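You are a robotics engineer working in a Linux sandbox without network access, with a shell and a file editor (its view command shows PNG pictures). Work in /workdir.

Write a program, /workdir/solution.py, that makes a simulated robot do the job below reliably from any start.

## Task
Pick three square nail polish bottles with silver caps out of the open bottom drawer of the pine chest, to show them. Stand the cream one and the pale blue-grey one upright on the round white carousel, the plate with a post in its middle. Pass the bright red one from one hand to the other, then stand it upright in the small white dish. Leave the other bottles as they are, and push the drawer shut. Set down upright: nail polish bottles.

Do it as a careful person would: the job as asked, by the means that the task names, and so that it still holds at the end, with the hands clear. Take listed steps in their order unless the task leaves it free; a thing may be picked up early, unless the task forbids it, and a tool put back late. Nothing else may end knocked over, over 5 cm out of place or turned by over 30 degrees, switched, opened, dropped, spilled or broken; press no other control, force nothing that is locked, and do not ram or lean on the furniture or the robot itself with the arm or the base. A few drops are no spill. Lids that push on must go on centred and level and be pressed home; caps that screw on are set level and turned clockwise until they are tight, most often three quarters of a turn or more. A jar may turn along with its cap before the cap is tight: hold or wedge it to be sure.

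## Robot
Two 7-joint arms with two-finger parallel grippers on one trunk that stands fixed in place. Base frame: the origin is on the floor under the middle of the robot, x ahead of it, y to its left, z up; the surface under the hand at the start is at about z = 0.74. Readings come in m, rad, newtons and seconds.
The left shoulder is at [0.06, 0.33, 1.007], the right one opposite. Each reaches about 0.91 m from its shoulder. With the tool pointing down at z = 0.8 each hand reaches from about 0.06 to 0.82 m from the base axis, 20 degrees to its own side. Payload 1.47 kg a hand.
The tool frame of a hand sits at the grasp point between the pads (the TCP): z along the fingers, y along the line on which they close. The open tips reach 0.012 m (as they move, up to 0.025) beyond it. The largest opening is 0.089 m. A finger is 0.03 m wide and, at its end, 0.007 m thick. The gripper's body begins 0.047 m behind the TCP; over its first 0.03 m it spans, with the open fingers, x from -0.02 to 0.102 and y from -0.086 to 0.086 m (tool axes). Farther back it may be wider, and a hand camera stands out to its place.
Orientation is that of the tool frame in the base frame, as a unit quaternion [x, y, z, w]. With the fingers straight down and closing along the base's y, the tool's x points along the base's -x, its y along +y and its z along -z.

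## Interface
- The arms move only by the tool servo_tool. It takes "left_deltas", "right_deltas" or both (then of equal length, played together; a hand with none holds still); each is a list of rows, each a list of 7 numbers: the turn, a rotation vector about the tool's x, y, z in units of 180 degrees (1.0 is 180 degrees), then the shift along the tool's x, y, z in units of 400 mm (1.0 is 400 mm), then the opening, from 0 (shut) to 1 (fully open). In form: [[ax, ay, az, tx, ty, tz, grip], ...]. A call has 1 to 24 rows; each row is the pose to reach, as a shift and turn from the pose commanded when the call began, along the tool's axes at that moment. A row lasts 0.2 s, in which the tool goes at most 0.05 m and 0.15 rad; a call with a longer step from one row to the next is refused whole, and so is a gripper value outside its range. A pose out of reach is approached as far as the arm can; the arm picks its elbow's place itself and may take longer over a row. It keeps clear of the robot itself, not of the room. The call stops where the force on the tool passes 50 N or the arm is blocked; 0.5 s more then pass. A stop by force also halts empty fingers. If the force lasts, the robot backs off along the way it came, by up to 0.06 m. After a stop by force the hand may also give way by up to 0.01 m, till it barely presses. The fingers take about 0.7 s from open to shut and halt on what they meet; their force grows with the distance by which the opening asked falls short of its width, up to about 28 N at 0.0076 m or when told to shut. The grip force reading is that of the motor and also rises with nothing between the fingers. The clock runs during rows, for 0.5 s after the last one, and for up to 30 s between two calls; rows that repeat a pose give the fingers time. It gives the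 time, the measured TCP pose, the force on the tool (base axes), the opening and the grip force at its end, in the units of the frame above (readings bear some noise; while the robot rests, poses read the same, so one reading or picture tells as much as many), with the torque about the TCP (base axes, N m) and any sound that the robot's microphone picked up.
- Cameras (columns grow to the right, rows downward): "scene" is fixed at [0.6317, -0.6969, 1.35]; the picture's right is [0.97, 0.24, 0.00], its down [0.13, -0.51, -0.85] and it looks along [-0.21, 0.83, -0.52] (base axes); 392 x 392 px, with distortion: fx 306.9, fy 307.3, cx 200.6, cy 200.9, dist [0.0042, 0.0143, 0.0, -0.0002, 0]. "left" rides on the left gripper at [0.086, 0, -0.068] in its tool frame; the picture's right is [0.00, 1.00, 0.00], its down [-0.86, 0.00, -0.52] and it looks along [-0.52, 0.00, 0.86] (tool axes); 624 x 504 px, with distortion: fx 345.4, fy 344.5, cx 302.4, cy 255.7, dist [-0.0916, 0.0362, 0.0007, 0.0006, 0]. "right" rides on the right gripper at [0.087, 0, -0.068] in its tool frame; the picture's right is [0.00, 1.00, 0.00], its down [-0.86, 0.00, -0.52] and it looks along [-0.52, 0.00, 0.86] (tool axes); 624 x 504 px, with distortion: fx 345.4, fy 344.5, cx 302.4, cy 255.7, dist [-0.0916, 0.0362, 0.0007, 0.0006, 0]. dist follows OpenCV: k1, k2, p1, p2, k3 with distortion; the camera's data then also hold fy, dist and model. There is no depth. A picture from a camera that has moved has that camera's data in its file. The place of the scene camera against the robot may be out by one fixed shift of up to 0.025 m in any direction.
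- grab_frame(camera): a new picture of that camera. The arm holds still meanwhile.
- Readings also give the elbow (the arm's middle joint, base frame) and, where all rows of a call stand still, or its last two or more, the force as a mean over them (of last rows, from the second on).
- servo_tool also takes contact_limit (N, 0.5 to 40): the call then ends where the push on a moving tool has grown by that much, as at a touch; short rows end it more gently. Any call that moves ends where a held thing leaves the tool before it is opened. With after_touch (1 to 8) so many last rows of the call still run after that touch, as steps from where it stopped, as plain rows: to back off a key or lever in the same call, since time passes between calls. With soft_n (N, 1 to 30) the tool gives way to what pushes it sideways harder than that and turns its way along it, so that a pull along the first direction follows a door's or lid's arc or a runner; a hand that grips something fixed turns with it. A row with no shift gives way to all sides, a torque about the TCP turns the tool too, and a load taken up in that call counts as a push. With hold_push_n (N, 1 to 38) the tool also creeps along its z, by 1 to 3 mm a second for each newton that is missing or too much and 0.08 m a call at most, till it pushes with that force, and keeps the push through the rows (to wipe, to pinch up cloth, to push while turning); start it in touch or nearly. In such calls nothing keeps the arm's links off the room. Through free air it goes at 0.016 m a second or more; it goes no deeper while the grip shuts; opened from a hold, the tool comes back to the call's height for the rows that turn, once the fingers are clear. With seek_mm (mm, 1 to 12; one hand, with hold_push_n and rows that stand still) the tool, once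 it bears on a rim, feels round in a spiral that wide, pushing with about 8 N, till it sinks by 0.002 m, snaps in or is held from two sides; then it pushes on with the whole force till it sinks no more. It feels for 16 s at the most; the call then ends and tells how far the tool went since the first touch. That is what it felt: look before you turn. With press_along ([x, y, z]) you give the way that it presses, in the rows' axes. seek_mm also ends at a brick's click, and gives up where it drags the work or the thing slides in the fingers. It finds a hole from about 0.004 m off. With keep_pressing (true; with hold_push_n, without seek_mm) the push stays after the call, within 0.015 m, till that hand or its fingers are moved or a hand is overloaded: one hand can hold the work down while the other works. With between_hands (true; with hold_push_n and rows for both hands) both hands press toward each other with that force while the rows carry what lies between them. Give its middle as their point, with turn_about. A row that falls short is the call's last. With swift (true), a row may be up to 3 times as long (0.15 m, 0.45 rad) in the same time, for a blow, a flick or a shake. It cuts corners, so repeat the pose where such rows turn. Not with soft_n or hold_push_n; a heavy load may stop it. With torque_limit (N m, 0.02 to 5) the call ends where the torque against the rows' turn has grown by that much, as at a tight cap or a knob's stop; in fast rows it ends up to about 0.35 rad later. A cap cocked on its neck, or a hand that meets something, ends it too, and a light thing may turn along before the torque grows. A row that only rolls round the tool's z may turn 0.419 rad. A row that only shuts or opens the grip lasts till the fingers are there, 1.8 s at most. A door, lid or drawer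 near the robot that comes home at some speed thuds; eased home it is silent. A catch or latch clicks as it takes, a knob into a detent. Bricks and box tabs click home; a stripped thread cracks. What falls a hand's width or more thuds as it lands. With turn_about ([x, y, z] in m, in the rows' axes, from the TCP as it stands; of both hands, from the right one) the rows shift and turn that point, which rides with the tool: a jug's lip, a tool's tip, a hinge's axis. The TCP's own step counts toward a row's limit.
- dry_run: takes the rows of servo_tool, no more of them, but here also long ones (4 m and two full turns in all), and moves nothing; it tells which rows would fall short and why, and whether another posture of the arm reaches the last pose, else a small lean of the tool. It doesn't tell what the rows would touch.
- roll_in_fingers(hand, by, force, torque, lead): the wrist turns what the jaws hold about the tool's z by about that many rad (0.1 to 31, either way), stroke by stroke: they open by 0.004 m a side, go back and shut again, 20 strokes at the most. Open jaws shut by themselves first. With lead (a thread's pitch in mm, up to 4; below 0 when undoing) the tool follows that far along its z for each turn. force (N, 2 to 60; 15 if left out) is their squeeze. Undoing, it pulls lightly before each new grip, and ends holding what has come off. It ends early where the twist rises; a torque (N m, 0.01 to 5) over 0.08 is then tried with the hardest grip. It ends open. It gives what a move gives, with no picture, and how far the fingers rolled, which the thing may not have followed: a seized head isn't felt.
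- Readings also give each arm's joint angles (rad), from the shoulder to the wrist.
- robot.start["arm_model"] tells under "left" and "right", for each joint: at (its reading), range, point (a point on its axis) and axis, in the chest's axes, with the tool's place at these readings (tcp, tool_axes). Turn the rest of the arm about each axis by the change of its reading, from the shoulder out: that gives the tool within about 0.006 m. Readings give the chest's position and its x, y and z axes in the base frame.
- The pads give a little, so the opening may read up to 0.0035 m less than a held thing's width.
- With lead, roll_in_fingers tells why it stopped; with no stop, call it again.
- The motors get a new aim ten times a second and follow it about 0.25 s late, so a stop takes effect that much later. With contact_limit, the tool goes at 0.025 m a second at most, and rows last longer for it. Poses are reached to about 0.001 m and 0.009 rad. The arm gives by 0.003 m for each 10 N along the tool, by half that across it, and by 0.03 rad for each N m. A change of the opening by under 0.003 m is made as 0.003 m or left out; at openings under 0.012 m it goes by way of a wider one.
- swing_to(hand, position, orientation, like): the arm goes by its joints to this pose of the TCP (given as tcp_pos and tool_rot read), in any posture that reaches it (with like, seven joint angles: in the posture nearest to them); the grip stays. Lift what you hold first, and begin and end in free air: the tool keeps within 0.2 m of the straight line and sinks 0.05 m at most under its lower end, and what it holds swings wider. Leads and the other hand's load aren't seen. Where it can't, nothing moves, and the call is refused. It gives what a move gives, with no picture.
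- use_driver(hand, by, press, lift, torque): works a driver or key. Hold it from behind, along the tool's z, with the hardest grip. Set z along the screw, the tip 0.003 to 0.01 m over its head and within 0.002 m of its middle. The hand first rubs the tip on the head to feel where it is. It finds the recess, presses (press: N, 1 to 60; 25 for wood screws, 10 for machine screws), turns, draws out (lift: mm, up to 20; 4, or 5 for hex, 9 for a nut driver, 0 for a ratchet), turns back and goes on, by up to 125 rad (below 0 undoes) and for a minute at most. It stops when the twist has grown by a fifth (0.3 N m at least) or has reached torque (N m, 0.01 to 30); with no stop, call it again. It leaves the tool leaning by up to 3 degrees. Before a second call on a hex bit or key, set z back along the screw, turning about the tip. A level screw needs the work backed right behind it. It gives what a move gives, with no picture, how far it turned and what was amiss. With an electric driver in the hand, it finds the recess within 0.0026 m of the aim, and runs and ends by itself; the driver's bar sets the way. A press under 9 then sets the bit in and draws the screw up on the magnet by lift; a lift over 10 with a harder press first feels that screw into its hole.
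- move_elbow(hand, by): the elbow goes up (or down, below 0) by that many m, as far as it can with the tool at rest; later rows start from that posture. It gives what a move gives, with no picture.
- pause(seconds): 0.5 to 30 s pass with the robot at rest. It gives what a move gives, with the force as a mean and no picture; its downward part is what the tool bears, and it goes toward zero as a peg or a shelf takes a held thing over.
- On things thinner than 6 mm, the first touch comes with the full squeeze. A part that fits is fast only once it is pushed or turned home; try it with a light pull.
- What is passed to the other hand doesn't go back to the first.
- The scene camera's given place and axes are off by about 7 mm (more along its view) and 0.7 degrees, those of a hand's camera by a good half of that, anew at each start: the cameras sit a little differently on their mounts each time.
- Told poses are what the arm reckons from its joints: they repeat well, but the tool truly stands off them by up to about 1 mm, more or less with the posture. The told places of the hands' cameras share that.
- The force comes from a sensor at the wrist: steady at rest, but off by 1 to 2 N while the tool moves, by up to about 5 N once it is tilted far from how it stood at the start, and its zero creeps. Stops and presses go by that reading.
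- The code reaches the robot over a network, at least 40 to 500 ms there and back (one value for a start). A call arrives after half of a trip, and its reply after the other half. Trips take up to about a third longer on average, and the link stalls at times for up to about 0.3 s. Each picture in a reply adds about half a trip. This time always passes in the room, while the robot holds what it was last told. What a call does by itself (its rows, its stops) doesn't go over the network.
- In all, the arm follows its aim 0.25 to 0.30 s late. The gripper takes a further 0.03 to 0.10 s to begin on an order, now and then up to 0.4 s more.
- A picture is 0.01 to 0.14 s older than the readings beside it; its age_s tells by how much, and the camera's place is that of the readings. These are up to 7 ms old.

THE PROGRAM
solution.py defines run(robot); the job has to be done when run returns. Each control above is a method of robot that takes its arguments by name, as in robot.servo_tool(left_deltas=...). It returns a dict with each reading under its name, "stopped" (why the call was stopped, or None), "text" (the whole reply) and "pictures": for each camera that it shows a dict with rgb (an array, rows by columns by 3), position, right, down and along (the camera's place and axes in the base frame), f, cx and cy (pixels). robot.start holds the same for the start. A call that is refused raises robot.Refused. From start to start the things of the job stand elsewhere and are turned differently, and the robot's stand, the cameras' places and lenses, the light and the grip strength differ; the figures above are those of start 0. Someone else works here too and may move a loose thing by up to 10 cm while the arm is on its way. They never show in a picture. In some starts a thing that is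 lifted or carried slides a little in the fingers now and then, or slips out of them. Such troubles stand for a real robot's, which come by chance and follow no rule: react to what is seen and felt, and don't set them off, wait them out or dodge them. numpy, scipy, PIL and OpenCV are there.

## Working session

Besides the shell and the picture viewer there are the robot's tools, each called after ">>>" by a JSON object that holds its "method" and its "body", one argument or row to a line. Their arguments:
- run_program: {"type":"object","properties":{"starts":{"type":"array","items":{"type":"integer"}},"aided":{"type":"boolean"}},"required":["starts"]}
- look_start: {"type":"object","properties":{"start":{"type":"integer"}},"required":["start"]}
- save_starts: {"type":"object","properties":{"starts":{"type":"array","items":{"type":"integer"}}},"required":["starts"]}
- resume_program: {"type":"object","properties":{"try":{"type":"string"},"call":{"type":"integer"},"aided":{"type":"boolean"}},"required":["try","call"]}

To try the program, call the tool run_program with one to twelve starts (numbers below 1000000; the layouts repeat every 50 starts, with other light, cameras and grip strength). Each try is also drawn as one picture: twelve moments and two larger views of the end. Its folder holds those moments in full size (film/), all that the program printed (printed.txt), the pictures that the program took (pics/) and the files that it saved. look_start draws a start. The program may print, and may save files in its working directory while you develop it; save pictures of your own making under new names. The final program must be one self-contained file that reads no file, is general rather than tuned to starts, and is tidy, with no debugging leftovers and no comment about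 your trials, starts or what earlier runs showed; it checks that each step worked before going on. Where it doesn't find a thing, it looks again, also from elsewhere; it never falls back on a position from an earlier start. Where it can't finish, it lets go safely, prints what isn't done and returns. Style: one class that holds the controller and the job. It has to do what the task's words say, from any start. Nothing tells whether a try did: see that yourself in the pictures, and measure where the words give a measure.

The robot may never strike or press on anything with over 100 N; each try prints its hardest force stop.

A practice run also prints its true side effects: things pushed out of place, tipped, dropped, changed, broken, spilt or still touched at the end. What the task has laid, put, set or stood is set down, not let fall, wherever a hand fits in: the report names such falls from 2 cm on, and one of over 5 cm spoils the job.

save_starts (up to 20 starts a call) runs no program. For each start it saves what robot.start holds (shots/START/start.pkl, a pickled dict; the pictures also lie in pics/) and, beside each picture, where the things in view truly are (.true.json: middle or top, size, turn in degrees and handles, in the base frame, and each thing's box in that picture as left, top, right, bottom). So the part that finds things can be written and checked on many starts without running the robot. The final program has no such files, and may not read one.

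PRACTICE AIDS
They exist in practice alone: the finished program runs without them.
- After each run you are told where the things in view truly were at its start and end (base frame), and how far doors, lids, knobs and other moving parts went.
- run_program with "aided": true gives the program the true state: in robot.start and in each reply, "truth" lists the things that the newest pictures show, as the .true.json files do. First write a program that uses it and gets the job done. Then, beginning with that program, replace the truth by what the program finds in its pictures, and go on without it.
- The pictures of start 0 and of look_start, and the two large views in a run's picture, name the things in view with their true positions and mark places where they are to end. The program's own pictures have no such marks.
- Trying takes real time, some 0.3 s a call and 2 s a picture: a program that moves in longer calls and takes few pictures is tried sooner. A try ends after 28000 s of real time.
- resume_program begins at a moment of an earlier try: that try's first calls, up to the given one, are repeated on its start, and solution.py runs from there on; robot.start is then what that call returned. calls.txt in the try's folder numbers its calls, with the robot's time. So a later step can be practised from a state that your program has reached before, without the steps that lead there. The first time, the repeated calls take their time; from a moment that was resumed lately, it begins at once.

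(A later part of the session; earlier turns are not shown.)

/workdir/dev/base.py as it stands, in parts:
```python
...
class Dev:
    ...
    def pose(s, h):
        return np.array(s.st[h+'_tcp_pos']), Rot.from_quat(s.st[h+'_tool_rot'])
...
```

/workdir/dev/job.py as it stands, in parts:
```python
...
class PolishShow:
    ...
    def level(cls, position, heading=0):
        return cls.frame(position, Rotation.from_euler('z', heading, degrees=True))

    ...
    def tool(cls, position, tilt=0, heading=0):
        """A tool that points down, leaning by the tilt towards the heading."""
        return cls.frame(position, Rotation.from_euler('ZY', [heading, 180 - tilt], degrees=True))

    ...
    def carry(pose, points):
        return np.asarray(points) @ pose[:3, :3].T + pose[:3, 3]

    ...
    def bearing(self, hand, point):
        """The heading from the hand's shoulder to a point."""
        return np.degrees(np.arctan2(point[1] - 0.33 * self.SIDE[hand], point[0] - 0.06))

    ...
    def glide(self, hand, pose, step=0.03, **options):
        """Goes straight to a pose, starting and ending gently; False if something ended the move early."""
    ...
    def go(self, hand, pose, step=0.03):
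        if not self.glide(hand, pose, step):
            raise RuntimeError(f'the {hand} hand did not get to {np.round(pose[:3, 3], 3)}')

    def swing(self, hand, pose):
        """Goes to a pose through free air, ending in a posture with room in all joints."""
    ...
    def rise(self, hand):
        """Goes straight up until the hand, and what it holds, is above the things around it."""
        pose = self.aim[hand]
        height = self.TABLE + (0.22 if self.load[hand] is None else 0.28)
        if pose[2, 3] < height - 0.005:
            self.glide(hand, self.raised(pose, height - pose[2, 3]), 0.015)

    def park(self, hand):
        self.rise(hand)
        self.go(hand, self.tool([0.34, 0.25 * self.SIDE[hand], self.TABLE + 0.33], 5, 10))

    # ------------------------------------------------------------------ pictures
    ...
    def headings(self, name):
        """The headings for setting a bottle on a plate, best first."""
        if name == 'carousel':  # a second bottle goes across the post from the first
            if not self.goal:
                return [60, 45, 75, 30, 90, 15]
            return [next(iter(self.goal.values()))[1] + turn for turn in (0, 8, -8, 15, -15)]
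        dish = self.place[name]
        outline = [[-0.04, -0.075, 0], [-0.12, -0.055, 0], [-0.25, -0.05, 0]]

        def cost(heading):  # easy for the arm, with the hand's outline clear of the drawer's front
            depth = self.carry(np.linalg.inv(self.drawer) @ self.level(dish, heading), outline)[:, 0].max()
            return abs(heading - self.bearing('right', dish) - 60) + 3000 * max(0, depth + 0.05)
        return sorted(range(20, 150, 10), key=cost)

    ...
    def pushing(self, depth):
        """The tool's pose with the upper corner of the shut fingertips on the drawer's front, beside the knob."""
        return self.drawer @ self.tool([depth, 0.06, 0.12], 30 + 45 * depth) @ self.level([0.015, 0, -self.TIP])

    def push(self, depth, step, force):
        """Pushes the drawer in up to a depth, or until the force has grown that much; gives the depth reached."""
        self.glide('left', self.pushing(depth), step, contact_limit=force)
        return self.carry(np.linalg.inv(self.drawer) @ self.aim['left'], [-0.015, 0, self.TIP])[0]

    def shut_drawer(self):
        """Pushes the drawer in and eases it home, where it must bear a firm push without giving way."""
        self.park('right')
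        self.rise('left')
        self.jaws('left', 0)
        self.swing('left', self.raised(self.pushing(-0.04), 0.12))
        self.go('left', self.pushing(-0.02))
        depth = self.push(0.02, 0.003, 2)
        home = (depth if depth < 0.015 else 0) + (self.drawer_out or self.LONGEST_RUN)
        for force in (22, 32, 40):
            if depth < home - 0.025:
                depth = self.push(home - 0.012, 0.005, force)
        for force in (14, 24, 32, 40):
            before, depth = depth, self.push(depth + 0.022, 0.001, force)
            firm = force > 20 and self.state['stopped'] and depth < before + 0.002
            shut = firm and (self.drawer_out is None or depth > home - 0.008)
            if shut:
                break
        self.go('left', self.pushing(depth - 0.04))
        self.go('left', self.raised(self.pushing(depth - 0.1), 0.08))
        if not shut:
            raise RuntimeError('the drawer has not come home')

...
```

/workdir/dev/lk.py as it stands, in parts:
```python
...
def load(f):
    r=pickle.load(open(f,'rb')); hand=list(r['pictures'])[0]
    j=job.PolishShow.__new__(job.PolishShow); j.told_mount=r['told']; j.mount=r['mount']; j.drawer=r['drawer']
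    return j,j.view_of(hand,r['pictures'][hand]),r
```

```bash
cd /workdir; python3 - <<'E'
import json,glob
for f in glob.glob('shots/10/**/*scene.true.json',recursive=True):
    j=json.load(open(f)); L=j if isinstance(j,list) else j.get('things',j)
    for t in L:
        if t['name'] in('bottom drawer','middle drawer','trinket dish','polish carousel','carousel plate'): print(t)
E
cat dev/clear.py | head -40; ls runs/014_start160/film runs/014_start160/*.pkl | head -70 | tr '\n' ' '
```

```text
{'name': 'polish carousel', 'top': [0.36, 0.25, 0.758], 'size': [0.114, 0.114], 'yaw': -90.0}
{'name': 'trinket dish', 'centre': [0.457, -0.027, 0.752], 'size': [0.11, 0.11, 0.024], 'yaw': 155.0, 'tilt': 0, 'foot_top_z': [0.74, 0.764], 'box': [169, 184, 208, 219]}
{'name': 'bottom drawer', 'centre': [0.693, 0.052, 0.831], 'handles': [[0.505, 0.052, 0.87]], 'moves': 'slides', 'axis': [-1.0, 0.0, 0.0], 'now': 0.253, 'shut_open': [0.0, 0.27], 'box': [31, 143, 214, 348]}
import numpy as np,sys
sys.path.insert(0,'/workdir/dev')
from base import tool
def box(x,y,z,n=3):
    g=np.meshgrid(*[np.linspace(a,b,max(2,int(abs(b-a)/n)+1)) for a,b in (x,y,z)]); return np.stack([a.ravel() for a in g],1)
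def hand(w):
    P=[]
    for s in(1,-1):
        for b in (box((-15,15),(w/2,w/2+7),(-15,25)),box((-9,9),(w/2+7,w/2+14),(-15,11)),box((-14,14),(w/2,w/2+16.5),(-28,-15),4),box((-14,14),(30,48),(-40,-28),7),box((-14,14),(48,66),(-60,-36),7)):
            P.append(b*[1,s,1])
    P+=[box((-22,32),(-52,52),(-90,-47),13),box((-57,-30),(-18,18),(-122,-86),12),box((75,112),(-25,25),(-103,-70),12),box((-38,38),(-38,38),(-200,-90),19)]
    return np.vstack(P)
caps=dict(cream=(716,124,10,875),blue=(752,116,10,877),red=(739,75,10,877),cob=(773,83,10,877),mauve=(796,117,10,877),teal=(819,74,10,877),gold=(708,92,9,867),blk=(708,55,9,867),g14=(707,25,10,870),g2=(801,29,10,870))
def clear(name,gone,tilt,head,w,e,dx=0,dy=0):
    R=tool(tilt,head); c=caps[name]; top=np.array([c[0],c[1],c[3]])
    P=R.apply(hand(w)-[0,0,25-e])+top+tool(0,head).apply([dx,dy,0])
    out={}
    for k,(x,y,r,z) in caps.items():
        if k==name or k in gone: continue
        a=np.hypot(P[:,0]-x,P[:,1]-y)-r; b=P[:,2]-z
        out[k]=np.where((a>0)&(b>0),np.hypot(a,b),np.maximum(a,b)).min()
    a=np.abs(P[:,1]-155.5)-5.5; b=P[:,2]-893
    out['wall']=np.where((a>0)&(b>0),np.hypot(a,b),np.maximum(a,b)).min()
    a=780-P[:,0]; b=925-P[:,2]
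    out['chest']=np.where((a>0)&(b>0),np.hypot(a,b),np.maximum(a,b)).min()
    out['knob']=(np.linalg.norm(P-[765,2,1020],axis=1)-20).min()
    k=min(out,key=out.get); return out[k],k
if __name__=='__main__':
  for name,gone in(('cream',()),('blue',('cream',)),('red',('cream','blue'))):
    print(name)
    for head in(-30,-15,0,15,30,45,60,75,90):
        s='%4d'%head
        for tilt in(10,20,30,40):
            b=max((clear(name,gone,tilt,head,26,15,dx)+(dx,) for dx in(-4,0,4)),key=lambda t:t[0])
            s+='   t%d %5.1f %-5s %2d'%((tilt,)+b)
        print(s)
runs/014_start160/look01_wake_right.pkl runs/014_start160/look02_wake_left.pkl runs/014_start160/look03_find_plate_right.pkl runs/014_start160/look04_find_drawer_left.pkl runs/014_start160/look05_find_bottle_left.pkl runs/014_start160/look06_find_bottle_left.pkl runs/014_start160/look07_find_bottle_left.pkl runs/014_start160/look08_find_bottle_left.pkl runs/014_start160/look09_pick_left.pkl runs/014_start160/look10_reach_round_left.pkl runs/014_start160/look11_bring_left.pkl runs/014_start160/look12_bring_left.pkl runs/014_start160/look13_show_left.pkl runs/014_start160/look14_find_bottle_left.pkl runs/014_start160/look15_find_bottle_left.pkl runs/014_start160/look16_find_bottle_left.pkl runs/014_start160/look17_find_bottle_left.pkl runs/014_start160/look18_pick_left.pkl runs/014_start160/look19_reach_round_left.pkl runs/014_start160/look20_bring_left.pkl runs/014_start160/look21_bring_left.pkl runs/014_start160/look22_show_left.pkl runs/014_start160/look23_find_bottle_left.pkl runs/014_start160/look24_find_bottle_left.pkl runs/014_start160/look25_find_bottle_left.pkl runs/014_start160/look26_find_bottle_left.pkl runs/014_start160/look27_pick_left.pkl runs/014_start160/look28_reach_round_left.pkl runs/014_start160/look29_hand_over_left.pkl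 runs/014_start160/look30_bring_right.pkl runs/014_start160/look31_show_right.pkl runs/014_start160/start.pkl runs/014_start160/truthlog.pkl  runs/014_start160/film: 00_0s.png 01_19s.png 02_32s.png 03_51s.png 04_64s.png 05_81s.png 06_92s.png 07_111s.png 08_126s.png 09_153s.png 10_172s.png 11_200s.png 
```

View /workdir/runs/014_start160/film.png

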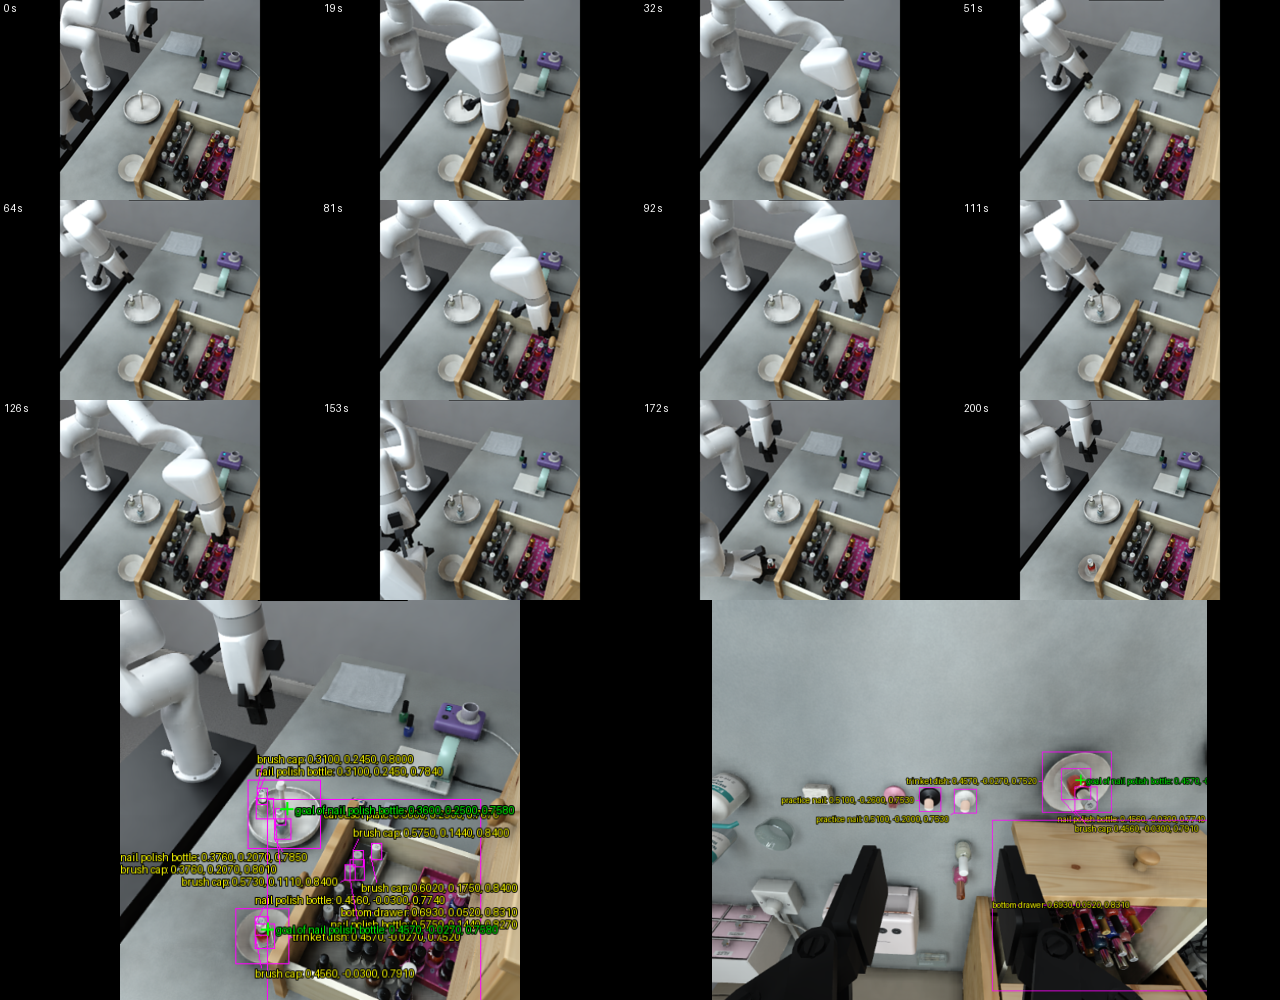

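```bash
cd /workdir/dev; python3 - <<'E'
s=open('job.py').read()
def R(a,b):
    global s
    assert s.count(a)==1,a
    s=s.replace(a,b)
R("""        if not self.glide(hand, pose, step):
            raise RuntimeError(f'the {hand} hand did not get to {np.round(pose[:3, 3], 3)}')
""","""        \"\"\"Goes straight to a pose, with a second try for an arm that only lags behind.\"\"\"
        if not self.glide(hand, pose, step) and (self.state['stopped'] or not self.glide(hand, pose, step)):
            raise RuntimeError(f'the {hand} hand did not get to {np.round(pose[:3, 3], 3)}')
""")
R("""        self.rise(hand)
        self.go(hand, self.tool([0.34, 0.25 * self.SIDE[hand], self.TABLE + 0.33], 5, 10))
""","""        pose = self.tool([0.34, 0.25 * self.SIDE[hand], self.TABLE + 0.33], 5, 10)
        self.rise(hand)
        if not self.glide(hand, pose):
            self.swing(hand, pose)
""")
R("""        outline = [[-0.04, -0.075, 0], [-0.12, -0.055, 0], [-0.25, -0.05, 0]]

        def cost(heading):  # easy for the arm, with the hand's outline clear of the drawer's front
            depth = self.carry(np.linalg.inv(self.drawer) @ self.level(dish, heading), outline)[:, 0].max()
            return abs(heading - self.bearing('right', dish) - 60) + 3000 * max(0, depth + 0.05)
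""","""        outline = [[0.012, -0.038, 0], [-0.04, -0.075, 0], [-0.08, -0.065, 0], [-0.13, -0.055, 0], [-0.25, -0.05, 0]]

        def cost(heading):  # easy for the arm, with the hand's outline clear of the drawer's front and knob
            deep, wide, _ = self.carry(np.linalg.inv(self.drawer) @ self.level(dish, heading), outline).T
            too_near = np.max(deep + np.where(np.abs(wide) < 0.045, 0.05, 0.018))
            return abs(heading - self.bearing('right', dish) - 60) + 3000 * max(0, too_near)
""")
R("""        \"\"\"Pushes the drawer in up to a depth, or until the force has grown that much; gives the depth reached.\"\"\"
        self.glide('left', self.pushing(depth), step, contact_limit=force)
""","""        \"\"\"Pushes the drawer in up to a depth, or until the force gets that high; gives the depth reached.\"\"\"
        borne = -self.drawer[:3, 0] @ self.state['left_ft_force']
        self.glide('left', self.pushing(depth), step, contact_limit=float(np.clip(force - borne, 2, force)))
""")
R("""        for force in (22, 32, 40):
""","""        for force in (25, 33, 40):
""")
R("""        for force in (14, 24, 32, 40):
""","""        for force in (25, 28, 34, 40):
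""")
R("""firm = force > 20 and self.state['stopped']""","""firm = self.state['stopped']""")
open('job.py','w').write(s)
E
python3 - <<'E'
import sys; sys.path.insert(0,'/workdir/dev')
import numpy as np, job
j=job.PolishShow.__new__(job.PolishShow); j.drawer=j.level([0.528,0,0.777]); j.place={}
for x in (0.4,0.42,0.44,0.455,0.468):
    r=[]
    for y in (-0.3,-0.2,-0.14,-0.08,-0.04,0,0.03,0.06):
        j.place['dish']=np.array([x,y,0.764]); h=j.headings('dish')[0]; r.append('%3d(%3d)'%(h,h-j.bearing('right',j.place['dish'])))
    print(x,*r)
E
cat job.py hook.py > ../solution.py
```

```text
0.4  70( 64)  80( 59)  90( 60) 100( 63) 100( 59) 100( 55) 100( 53) 100( 51)
0.42  60( 55)  80( 60)  90( 62)  90( 55)  90( 51)  80( 37)  70( 25)  70( 22)
0.44  60( 55)  80( 61)  80( 53)  80( 46)  80( 42)  80( 39)  50(  6)  50(  4)
0.455  60( 55)  70( 51)  70( 44)  70( 37)  60( 23)  80( 40)  20(-22)  20(-24)
0.468  60( 55)  60( 42)  60( 35)  60( 28)  60( 24)  80( 41)  20(-21)  20(-23)
```

>>> {"method": "run_program", "body": {
  "starts": [160,210,219,206,215,217,209],
  "aided": true
}}

```text
start 160: the program ran to its end; ended at 219 s after 123 calls; force stops 0; side effects: none; picture: runs/015_start160/film.png
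truly, at the start (base frame, m): nail polish bottle middle [0.716, 0.174, 0.827], turned -78.0 degrees; polish carousel top [0.36, 0.25, 0.758], turned -90.0 degrees; nail polish bottle middle [0.752, 0.166, 0.828], turned -84.0 degrees; nail polish bottle middle [0.739, 0.125, 0.828], turned -90.0 degrees; trinket dish middle [0.457, -0.027, 0.752], turned 155.0 degrees; bottom drawer middle [0.693, 0.052, 0.831], slid to 0.253 (shut 0.0, open 0.27); brush cap middle [0.595, -0.062, 0.836], turned -60.0 degrees; brush cap middle [0.567, 0.021, 0.84], turned -94.0 degrees; brush cap middle [0.595, 0.029, 0.84], turned -94.0 degrees; brush cap middle [0.57, 0.065, 0.84], turned -94.0 degrees; nail polish bottle middle [0.595, -0.062, 0.823], turned -60.0 degrees; nail polish bottle middle [0.567, 0.021, 0.826], turned -94.0 degrees; brush cap middle [0.575, 0.144, 0.84], turned -94.0 degrees; brush cap middle [0.596, 0.057, 0.84], turned -94.0 degrees; carousel plate middle [0.36, 0.25, 0.767], turned to -0.0 degrees (shut 0.0, open 360.0); brush cap middle [0.631, -0.019, 0.833], turned -120.0 degrees
truly, at the end (base frame, m): nail polish bottle middle [0.31, 0.245, 0.784], turned -18.0 degrees; polish carousel top [0.36, 0.25, 0.758], turned -89.0 degrees; nail polish bottle middle [0.376, 0.207, 0.785], turned -24.0 degrees; nail polish bottle middle [0.456, -0.029, 0.774], turned 150.0 degrees; trinket dish middle [0.457, -0.027, 0.752], turned 155.0 degrees; bottom drawer middle [0.946, 0.052, 0.831], slid to 0.0 (shut 0.0, open 0.27); brush cap middle [0.31, 0.245, 0.8], turned -18.0 degrees; brush cap middle [0.376, 0.207, 0.801], turned -24.0 degrees; carousel plate middle [0.36, 0.25, 0.767], turned to 1.5 degrees (shut 0.0, open 360.0); brush cap middle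 [0.456, -0.029, 0.791], turned 150.0 degrees; practice nail middle [0.51, -0.26, 0.753], turned -90.0 degrees; practice nail middle [0.51, -0.2, 0.753], turned -90.0 degrees; practice nail middle [0.51, -0.32, 0.753], turned -90.0 degrees; swatch plate middle [0.5, 0.34, 0.745], turned -90.0 degrees; brush cap middle [0.62, -0.195, 0.78], turned -90.0 degrees; buffing block middle [0.58, 0.34, 0.752], turned -86.0 degrees
truly, parts that move: bottom drawer slides from 0 (shut) to 270 (open) mm: 253 at the start, -0 to 253 on the way, 0 at the end; carousel plate turns from 0 (shut) to 360 (open) degrees: -0 at the start, -0 to 1.5 on the way, 1.5 at the end

start 210: the program ran to its end; ended at 217 s after 124 calls; force stops 0; side effects: none; picture: runs/015_start210/film.png
truly, at the start (base frame, m): nail polish bottle middle [0.716, 0.174, 0.827], turned -78.0 degrees; polish carousel top [0.36, 0.25, 0.758], turned -90.0 degrees; nail polish bottle middle [0.752, 0.166, 0.828], turned -84.0 degrees; nail polish bottle middle [0.739, 0.125, 0.828], turned -90.0 degrees; trinket dish middle [0.457, -0.027, 0.752], turned 155.0 degrees; bottom drawer middle [0.693, 0.052, 0.831], slid to 0.253 (shut 0.0, open 0.27); brush cap middle [0.602, 0.175, 0.84], turned -94.0 degrees; swatch plate middle [0.5, 0.34, 0.745], turned -90.0 degrees; dryer fan middle [0.664, 0.54, 0.812], turned to 0.0 degrees (shut 0.0, open 360.0); buffing block middle [0.58, 0.34, 0.752], turned -86.0 degrees; brush cap middle [0.567, 0.021, 0.84], turned -94.0 degrees; brush cap middle [0.575, 0.144, 0.84], turned -94.0 degrees; brush cap middle [0.595, -0.062, 0.836], turned -60.0 degrees; nail polish bottle middle [0.602, 0.175, 0.827], turned -94.0 degrees;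 brush cap middle [0.57, 0.065, 0.84], turned -94.0 degrees; nail dryer middle [0.622, 0.54, 0.802], turned -90.0 degrees
truly, at the end (base frame, m): nail polish bottle middle [0.311, 0.242, 0.784], turned -18.0 degrees; nail polish bottle middle [0.376, 0.204, 0.785], turned -24.0 degrees; nail polish bottle middle [0.458, -0.031, 0.774], turned 150.0 degrees; trinket dish middle [0.457, -0.027, 0.752], turned 155.0 degrees; bottom drawer middle [0.946, 0.052, 0.831], slid to 0.0 (shut 0.0, open 0.27); brush cap middle [0.311, 0.242, 0.8], turned -18.0 degrees; brush cap middle [0.376, 0.204, 0.801], turned -24.0 degrees; carousel plate middle [0.36, 0.25, 0.767], turned to 1.0 degrees (shut 0.0, open 360.0); brush cap middle [0.458, -0.031, 0.791], turned 150.0 degrees; practice nail middle [0.51, -0.26, 0.753], turned -90.0 degrees; practice nail middle [0.51, -0.2, 0.753], turned -90.0 degrees; practice nail middle [0.51, -0.32, 0.753], turned -90.0 degrees; swatch plate middle [0.5, 0.34, 0.745], turned -90.0 degrees; brush cap middle [0.62, -0.195, 0.78], turned -90.0 degrees; buffing block middle [0.58, 0.34, 0.752], turned -86.0 degrees; foam pad middle [0.51, -0.45, 0.75]
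truly, parts that move: bottom drawer slides from 0 (shut) to 270 (open) mm: 253 at the start, -0 to 253 on the way, 0 at the end; dryer fan turns from 0 (shut) to 360 (open) degrees: 0 at the start, 0 to 0 on the way, 0 at the end; carousel plate turns from 0 (shut) to 360 (open) degrees: -0 at the start, -0 to 1 on the way, 1 at the end

start 219: the program ran to its end; ended at 195 s after 121 calls; force stops 0; side effects: none; picture: runs/015_start219/film.png
truly, at the start (base frame, m): nail polish bottle middle [0.766, 0.124, 0.827], turned -78.0 degrees; polish carousel top [0.41, 0.2, 0.758], turned -90.0 degrees; nail polish bottle middle [0.802, 0.116, 0.828], turned -84.0 degrees; nail polish bottle middle [0.789, 0.075, 0.828], turned -90.0 degrees; trinket dish middle [0.488, -0.086, 0.752], turned 66.0 degrees; bottom drawer middle [0.743, 0.002, 0.831], slid to 0.253 (shut 0.0, open 0.27); carousel plate middle [0.41, 0.2, 0.767], turned to -0.0 degrees (shut 0.0, open 360.0); brush cap middle [0.617, -0.029, 0.84], turned -94.0 degrees; brush cap middle [0.625, 0.094, 0.84], turned -94.0 degrees; brush cap middle [0.62, 0.015, 0.84], turned -94.0 degrees; brush cap middle [0.652, 0.125, 0.84], turned -94.0 degrees; brush cap middle [0.645, -0.112, 0.836], turned -60.0 degrees; brush cap middle [0.623, 0.061, 0.84], turned -94.0 degrees; brush cap middle [0.645, -0.021, 0.84], turned -94.0 degrees; nail polish bottle middle [0.617, -0.029, 0.826], turned -94.0 degrees; brush cap middle [0.646, 0.007, 0.84], turned -94.0 degrees
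truly, at the end (base frame, m): nail polish bottle middle [0.362, 0.195, 0.784], turned -17.0 degrees; polish carousel top [0.41, 0.2, 0.758], turned -89.0 degrees; nail polish bottle middle [0.427, 0.158, 0.785], turned -23.0 degrees; nail polish bottle middle [0.487, -0.081, 0.774], turned 170.0 degrees; trinket dish middle [0.488, -0.086, 0.752], turned 66.0 degrees; bottom drawer middle [0.996, 0.002, 0.831], slid to 0.0 (shut 0.0, open 0.27); brush cap middle [0.362, 0.195, 0.8], turned -17.0 degrees; brush cap middle [0.427, 0.158, 0.801], turned -23.0 degrees; carousel plate middle [0.41, 0.2, 0.767], turned to 1.2 degrees (shut 0.0, open 360.0); brush cap middle [0.487, -0.081, 0.791], turned 170.0 degrees; swatch plate middle [0.55, 0.29, 0.745], turned -90.0 degrees; practice nail middle [0.56, -0.25, 0.753], turned -90.0 degrees; practice nail middle [0.56, -0.31, 0.753], turned -90.0 degrees; practice nail middle [0.56, -0.37, 0.753], turned -90.0 degrees; brush cap middle [0.67, -0.245, 0.78], turned -90.0 degrees; buffing block middle [0.63, 0.29, 0.752], turned -86.0 degrees
truly, parts that move: bottom drawer slides from 0 (shut) to 270 (open) mm: 253 at the start, -0 to 253 on the way, 0 at the end; carousel plate turns from 0 (shut) to 360 (open) degrees: -0 at the start, -0 to 1.2 on the way, 1.2 at the end

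start 206: the program ran to its end; ended at 201 s after 122 calls; force stops 0; side effects: none; picture: runs/015_start206/film.png
truly, at the start (base frame, m): nail polish bottle middle [0.716, 0.124, 0.827], turned -78.0 degrees; polish carousel top [0.36, 0.2, 0.758], turned -90.0 degrees; nail polish bottle middle [0.752, 0.116, 0.828], turned -84.0 degrees; nail polish bottle middle [0.739, 0.075, 0.828], turned -90.0 degrees; trinket dish middle [0.416, -0.047, 0.752], turned -5.0 degrees; bottom drawer middle [0.693, 0.002, 0.831], slid to 0.253 (shut 0.0, open 0.27); brush cap middle [0.567, -0.029, 0.84], turned -94.0 degrees; brush cap middle [0.57, 0.015, 0.84], turned -94.0 degrees; brush cap middle [0.595, -0.021, 0.84], turned -94.0 degrees; brush cap middle [0.595, -0.112, 0.836], turned -60.0 degrees; nail polish bottle middle [0.567, -0.029, 0.826], turned -94.0 degrees; brush cap middle [0.596, 0.007, 0.84], turned -94.0 degrees; brush cap middle [0.573, 0.061, 0.84], turned -94.0 degrees; brush cap middle [0.575, 0.094, 0.84], turned -94.0 degrees; brush cap middle [0.602, 0.125, 0.84], turned -94.0 degrees; brush cap middle [0.598, 0.035, 0.84], turned -94.0 degrees
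truly, at the end (base frame, m): nail polish bottle middle [0.313, 0.193, 0.784], turned -18.0 degrees; nail polish bottle middle [0.378, 0.156, 0.785], turned -24.0 degrees; nail polish bottle middle [0.413, -0.045, 0.774], turned -170.0 degrees; trinket dish middle [0.416, -0.047, 0.752], turned -5.0 degrees; bottom drawer middle [0.946, 0.002, 0.831], slid to -0.0 (shut 0.0, open 0.27); brush cap middle [0.313, 0.193, 0.8], turned -18.0 degrees; brush cap middle [0.378, 0.156, 0.801], turned -24.0 degrees; carousel plate middle [0.36, 0.2, 0.767], turned to 0.4 degrees (shut 0.0, open 360.0); brush cap middle [0.413, -0.045, 0.791], turned -170.0 degrees; practice nail middle [0.51, -0.25, 0.753], turned -90.0 degrees; swatch plate middle [0.5, 0.29, 0.745], turned -90.0 degrees; practice nail middle [0.51, -0.31, 0.753], turned -90.0 degrees; practice nail middle [0.51, -0.37, 0.753], turned -90.0 degrees; brush cap middle [0.62, -0.245, 0.78], turned -90.0 degrees; buffing block middle [0.58, 0.29, 0.752], turned -86.0 degrees; top coat bottle middle [0.62, -0.245, 0.765], turned -90.0 degrees
truly, parts that move: bottom drawer slides from 0 (shut) to 270 (open) mm: 253 at the start, -0 to 253 on the way, -0 at the end; carousel plate turns from 0 (shut) to 360 (open) degrees: -0 at the start, -0 to 0.4 on the way, 0.4 at the end

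start 215: the program ran to its end; ended at 220 s after 121 calls; force stops 0; side effects: none; picture: runs/015_start215/film.png
truly, at the start (base frame, m): nail polish bottle middle [0.716, 0.124, 0.827], turned -78.0 degrees; polish carousel top [0.36, 0.2, 0.758], turned -90.0 degrees; nail polish bottle middle [0.752, 0.116, 0.828], turned -84.0 degrees; nail polish bottle middle [0.739, 0.075, 0.828], turned -90.0 degrees; trinket dish middle [0.4, 0.01, 0.752], turned -154.0 degrees; bottom drawer middle [0.693, 0.002, 0.831], slid to 0.253 (shut 0.0, open 0.27); carousel plate middle [0.36, 0.2, 0.767], turned to -0.0 degrees (shut 0.0, open 360.0); brush cap middle [0.567, -0.029, 0.84], turned -94.0 degrees; brush cap middle [0.575, 0.094, 0.84], turned -94.0 degrees; brush cap middle [0.602, 0.125, 0.84], turned -94.0 degrees; brush cap middle [0.595, -0.112, 0.836], turned -60.0 degrees; brush cap middle [0.57, 0.015, 0.84], turned -94.0 degrees; swatch plate middle [0.5, 0.29, 0.745], turned -90.0 degrees; brush cap middle [0.573, 0.061, 0.84], turned -94.0 degrees; brush cap middle [0.595, -0.021, 0.84], turned -94.0 degrees; nail polish bottle middle [0.575, 0.094, 0.827], turned -94.0 degrees
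truly, at the end (base frame, m): nail polish bottle middle [0.31, 0.197, 0.784], turned -18.0 degrees; nail polish bottle middle [0.375, 0.158, 0.785], turned -24.0 degrees; nail polish bottle middle [0.398, 0.015, 0.774], turned -180.0 degrees; trinket dish middle [0.4, 0.01, 0.752], turned -154.0 degrees; bottom drawer middle [0.946, 0.002, 0.831], slid to 0.0 (shut 0.0, open 0.27); brush cap middle [0.31, 0.197, 0.8], turned -18.0 degrees; brush cap middle [0.375, 0.158, 0.801], turned -24.0 degrees; carousel plate middle [0.36, 0.2, 0.767], turned to 0.9 degrees (shut 0.0, open 360.0); brush cap middle [0.398, 0.015, 0.791], turned -180.0 degrees; swatch plate middle [0.5, 0.29, 0.745], turned -90.0 degrees; practice nail middle [0.51, -0.25, 0.753], turned -90.0 degrees; practice nail middle [0.51, -0.31, 0.753], turned -90.0 degrees; practice nail middle [0.51, -0.37, 0.753], turned -90.0 degrees; brush cap middle [0.62, -0.245, 0.78], turned -90.0 degrees; buffing block middle [0.58, 0.29, 0.752], turned -86.0 degrees; top coat bottle middle [0.62, -0.245, 0.765], turned -90.0 degrees
truly, parts that move: bottom drawer slides from 0 (shut) to 270 (open) mm: 253 at the start, -0 to 253 on the way, 0 at the end; carousel plate turns from 0 (shut) to 360 (open) degrees: -0 at the start, -0 to 1 on the way, 0.9 at the end

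start 217: the program ran to its end; ended at 188 s after 121 calls; force stops 0; side effects: none; picture: runs/015_start217/film.png
truly, at the start (base frame, m): nail polish bottle middle [0.716, 0.174, 0.827], turned -78.0 degrees; polish carousel top [0.36, 0.25, 0.758], turned -90.0 degrees; nail polish bottle middle [0.752, 0.166, 0.828], turned -84.0 degrees; nail polish bottle middle [0.739, 0.125, 0.828], turned -90.0 degrees; trinket dish middle [0.413, -0.116, 0.752], turned -179.0 degrees; bottom drawer middle [0.693, 0.052, 0.831], slid to 0.253 (shut 0.0, open 0.27); brush cap middle [0.567, 0.021, 0.84], turned -94.0 degrees; brush cap middle [0.595, -0.062, 0.836], turned -60.0 degrees; brush cap middle [0.57, 0.065, 0.84], turned -94.0 degrees; brush cap middle [0.595, 0.029, 0.84], turned -94.0 degrees; brush cap middle [0.596, 0.057, 0.84], turned -94.0 degrees; nail polish bottle middle [0.567, 0.021, 0.826], turned -94.0 degrees; brush cap middle [0.573, 0.111, 0.84], turned -94.0 degrees; brush cap middle [0.598, 0.085, 0.84], turned -94.0 degrees; brush cap middle [0.631, -0.019, 0.833], turned -120.0 degrees; nail polish bottle middle [0.57, 0.065, 0.826], turned -94.0 degrees
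truly, at the end (base frame, m): nail polish bottle middle [0.311, 0.244, 0.784], turned -18.0 degrees; nail polish bottle middle [0.376, 0.206, 0.785], turned -24.0 degrees; nail polish bottle middle [0.411, -0.119, 0.774], turned -180.0 degrees; trinket dish middle [0.413, -0.116, 0.752], turned -179.0 degrees; bottom drawer middle [0.946, 0.052, 0.831], slid to 0.0 (shut 0.0, open 0.27); brush cap middle [0.311, 0.244, 0.8], turned -18.0 degrees; brush cap middle [0.376, 0.206, 0.801], turned -24.0 degrees; brush cap middle [0.411, -0.119, 0.791], turned -180.0 degrees; carousel plate middle [0.36, 0.25, 0.767], turned to 1.1 degrees (shut 0.0, open 360.0); practice nail middle [0.51, -0.26, 0.753], turned -90.0 degrees; practice nail middle [0.51, -0.2, 0.753], turned -90.0 degrees; swatch plate middle [0.5, 0.34, 0.745], turned -90.0 degrees; practice nail middle [0.51, -0.32, 0.753], turned -90.0 degrees; brush cap middle [0.62, -0.195, 0.78], turned -90.0 degrees; buffing block middle [0.58, 0.34, 0.752], turned -86.0 degrees; foam pad middle [0.51, -0.45, 0.75]
truly, parts that move: bottom drawer slides from 0 (shut) to 270 (open) mm: 253 at the start, -0 to 253 on the way, 0 at the end; carousel plate turns from 0 (shut) to 360 (open) degrees: -0 at the start, -0 to 1.1 on the way, 1.1 at the end

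start 209: the program ran to its end; ended at 192 s after 121 calls; force stops 0; side effects: none; picture: runs/015_start209/film.png
truly, at the start (base frame, m): nail polish bottle middle [0.716, 0.124, 0.827], turned -78.0 degrees; polish carousel top [0.36, 0.2, 0.758], turned -90.0 degrees; nail polish bottle middle [0.752, 0.116, 0.828], turned -84.0 degrees; nail polish bottle middle [0.739, 0.075, 0.828], turned -90.0 degrees; trinket dish middle [0.4, -0.261, 0.752], turned 92.0 degrees; bottom drawer middle [0.693, 0.002, 0.831], slid to 0.253 (shut 0.0, open 0.27); brush cap middle [0.567, -0.029, 0.84], turned -94.0 degrees; brush cap middle [0.57, 0.015, 0.84], turned -94.0 degrees; brush cap middle [0.595, -0.021, 0.84], turned -94.0 degrees; nail polish bottle middle [0.567, -0.029, 0.826], turned -94.0 degrees; brush cap middle [0.596, 0.007, 0.84], turned -94.0 degrees; brush cap middle [0.573, 0.061, 0.84], turned -94.0 degrees; brush cap middle [0.631, -0.069, 0.833], turned -120.0 degrees; brush cap middle [0.598, 0.035, 0.84], turned -94.0 degrees; nail polish bottle middle [0.595, -0.021, 0.826], turned -94.0 degrees; brush cap middle [0.639, -0.044, 0.833], turned -50.0 degrees
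truly, at the end (base frame, m): nail polish bottle middle [0.314, 0.195, 0.784], turned -18.0 degrees; nail polish bottle middle [0.379, 0.159, 0.785], turned -24.0 degrees; nail polish bottle middle [0.399, -0.26, 0.774], turned 160.0 degrees; trinket dish middle [0.4, -0.261, 0.752], turned 92.0 degrees; bottom drawer middle [0.946, 0.002, 0.831], slid to 0.0 (shut 0.0, open 0.27); brush cap middle [0.314, 0.195, 0.8], turned -18.0 degrees; brush cap middle [0.379, 0.159, 0.801], turned -24.0 degrees; brush cap middle [0.399, -0.26, 0.791], turned 160.0 degrees; carousel plate middle [0.36, 0.2, 0.767], turned to 0.4 degrees (shut 0.0, open 360.0); swatch plate middle [0.5, 0.29, 0.745], turned -90.0 degrees; practice nail middle [0.51, -0.25, 0.753], turned -90.0 degrees; practice nail middle [0.51, -0.31, 0.753], turned -90.0 degrees; practice nail middle [0.51, -0.37, 0.753], turned -90.0 degrees; brush cap middle [0.62, -0.245, 0.78], turned -90.0 degrees; buffing block middle [0.58, 0.29, 0.752], turned -86.0 degrees; top coat bottle middle [0.62, -0.245, 0.765], turned -90.0 degrees
truly, parts that move: bottom drawer slides from 0 (shut) to 270 (open) mm: 253 at the start, -0 to 253 on the way, 0 at the end; carousel plate turns from 0 (shut) to 360 (open) degrees: -0 at the start, -0 to 0.4 on the way, 0.4 at the end
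```

```bash
cd /workdir; for s in 160 210 219 206 215; do grep "hover/bring r\|touch_down/show r\|rise/show r" runs/015_start$s/log.txt | sed 's/.* q /q/' | tr '\n' ' '; echo; done; grep -h "push/" runs/015_start*/log.txt | awk '{print $8}' | tr '\n' ' '; cd dev; python3 - <<'E'
s=open('job.py').read()
a="""        outline = [[0.012, -0.038, 0], [-0.04, -0.075, 0], [-0.08, -0.065, 0], [-0.13, -0.055, 0], [-0.25, -0.05, 0]]
"""
b="""        along = np.arange(0.012, -0.25, -0.013)
        outline = np.c_[along, -np.interp(along, [-0.13, -0.04, 0.012], [0.055, 0.075, 0.038]), 0 * along]
"""
assert a in s
open('job.py','w').write(s.replace(a,b))
E
python3 - <<'E'
import sys; sys.path.insert(0,'/workdir/dev')
import numpy as np, job
j=job.PolishShow.__new__(job.PolishShow); j.drawer=j.level([0.528,0,0.777]); j.place={}
print()
for x in (0.4,0.42,0.44,0.455,0.468):
    r=[]
    for y in (-0.3,-0.2,-0.14,-0.08,-0.04,0,0.03,0.06):
        j.place['dish']=np.array([x,y,0.764]); h=j.headings('dish')[0]; r.append('%3d(%3d)'%(h,h-j.bearing('right',j.place['dish'])))
    print(x,*r)
E
cp job.py ../solution.py; grep -n "truth\|open(\|pickle" ../solution.py
```

```text
q[0.6, -0.1, -0.1, 2.5, 2.1, 0.4, -2.4]  q[0.6, 0.2, -0.1, 2.5, 2.3, 0.6, -2.7]  q[0.6, 0.3, -0.1, 2.5, 2.4, 0.7, -2.8]  q[0.6, 0.1, -0.1, 2.6, 2.3, 0.6, -2.7]  q[0.6, -0.4, -0.1, 2.7, 1.7, 0.4, -2.0]  
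q[0.6, -0.1, -0.1, 2.5, 2.0, 0.4, -2.4]  q[0.6, 0.2, -0.1, 2.5, 2.3, 0.6, -2.7]  q[0.6, 0.3, -0.1, 2.5, 2.4, 0.7, -2.8]  q[0.6, 0.1, -0.1, 2.6, 2.3, 0.6, -2.7]  q[0.6, -0.4, -0.1, 2.7, 1.7, 0.4, -2.0]  
q[0.5, 0.1, -0.2, 2.4, 1.4, 0.9, -2.3]  q[0.4, 0.3, -0.2, 2.4, 1.6, 0.9, -2.5]  q[0.5, 0.4, -0.2, 2.3, 1.7, 0.9, -2.6]  q[0.4, 0.3, -0.3, 2.4, 1.5, 1.0, -2.6]  q[0.4, -0.1, -0.3, 2.4, 1.2, 1.0, -2.1]  
q[0.5, 0.0, -0.2, 2.4, 1.2, 1.1, -2.3]  q[0.5, 0.3, -0.2, 2.4, 1.4, 1.0, -2.6]  q[0.5, 0.4, -0.2, 2.4, 1.4, 1.0, -2.6]  q[0.4, 0.3, -0.3, 2.4, 1.3, 1.1, -2.6]  q[0.4, -0.1, -0.3, 2.4, 1.0, 1.2, -2.2]  
q[0.6, -0.0, -0.1, 2.5, 1.5, 0.8, -2.3]  q[0.6, 0.2, -0.1, 2.4, 1.7, 0.8, -2.6]  q[0.6, 0.3, -0.1, 2.4, 1.8, 0.8, -2.7]  q[0.5, 0.2, -0.2, 2.5, 1.6, 0.9, -2.6]  q[0.5, -0.2, -0.1, 2.5, 1.3, 0.9, -2.1]  
[-0.1, [-10.6, [-10.5, [-10.2, [-2.7, [-3.7, [-0.6, [-10.2, [-10.2, [-10.6, [-3.9, [-2.8, [-1.0, [-14.2, [-14.3, [-14.6, [-3.9, [-4.7, [-0.4, [-11.5, [-12.1, [-12.2, [-2.6, [-5.0, [-0.5, [-11.0, [-10.6, [-10.9, [-3.8, [-3.5, [-1.0, [-11.4, [-11.4, [-11.8, [-5.0, [-6.2, [0.0, [-9.4, [-10.3, [-10.3, [-2.8, [-4.3, 
0.4  70( 64)  80( 59)  90( 60) 100( 63) 100( 59) 100( 55) 100( 53) 100( 51)
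0.42  60( 55)  80( 60)  90( 62)  90( 55)  90( 51)  80( 37)  70( 25)  70( 22)
0.44  60( 55)  80( 61)  80( 53)  80( 46)  80( 42)  50(  9)  50(  6)  50(  4)
0.455  60( 55)  70( 51)  70( 44)  70( 37)  60( 23)  20(-19)  20(-22)  20(-24)
0.468  60( 55)  60( 42)  60( 35)  60( 28)  60( 24)  20(-18)  20(-21)  20(-23)
```

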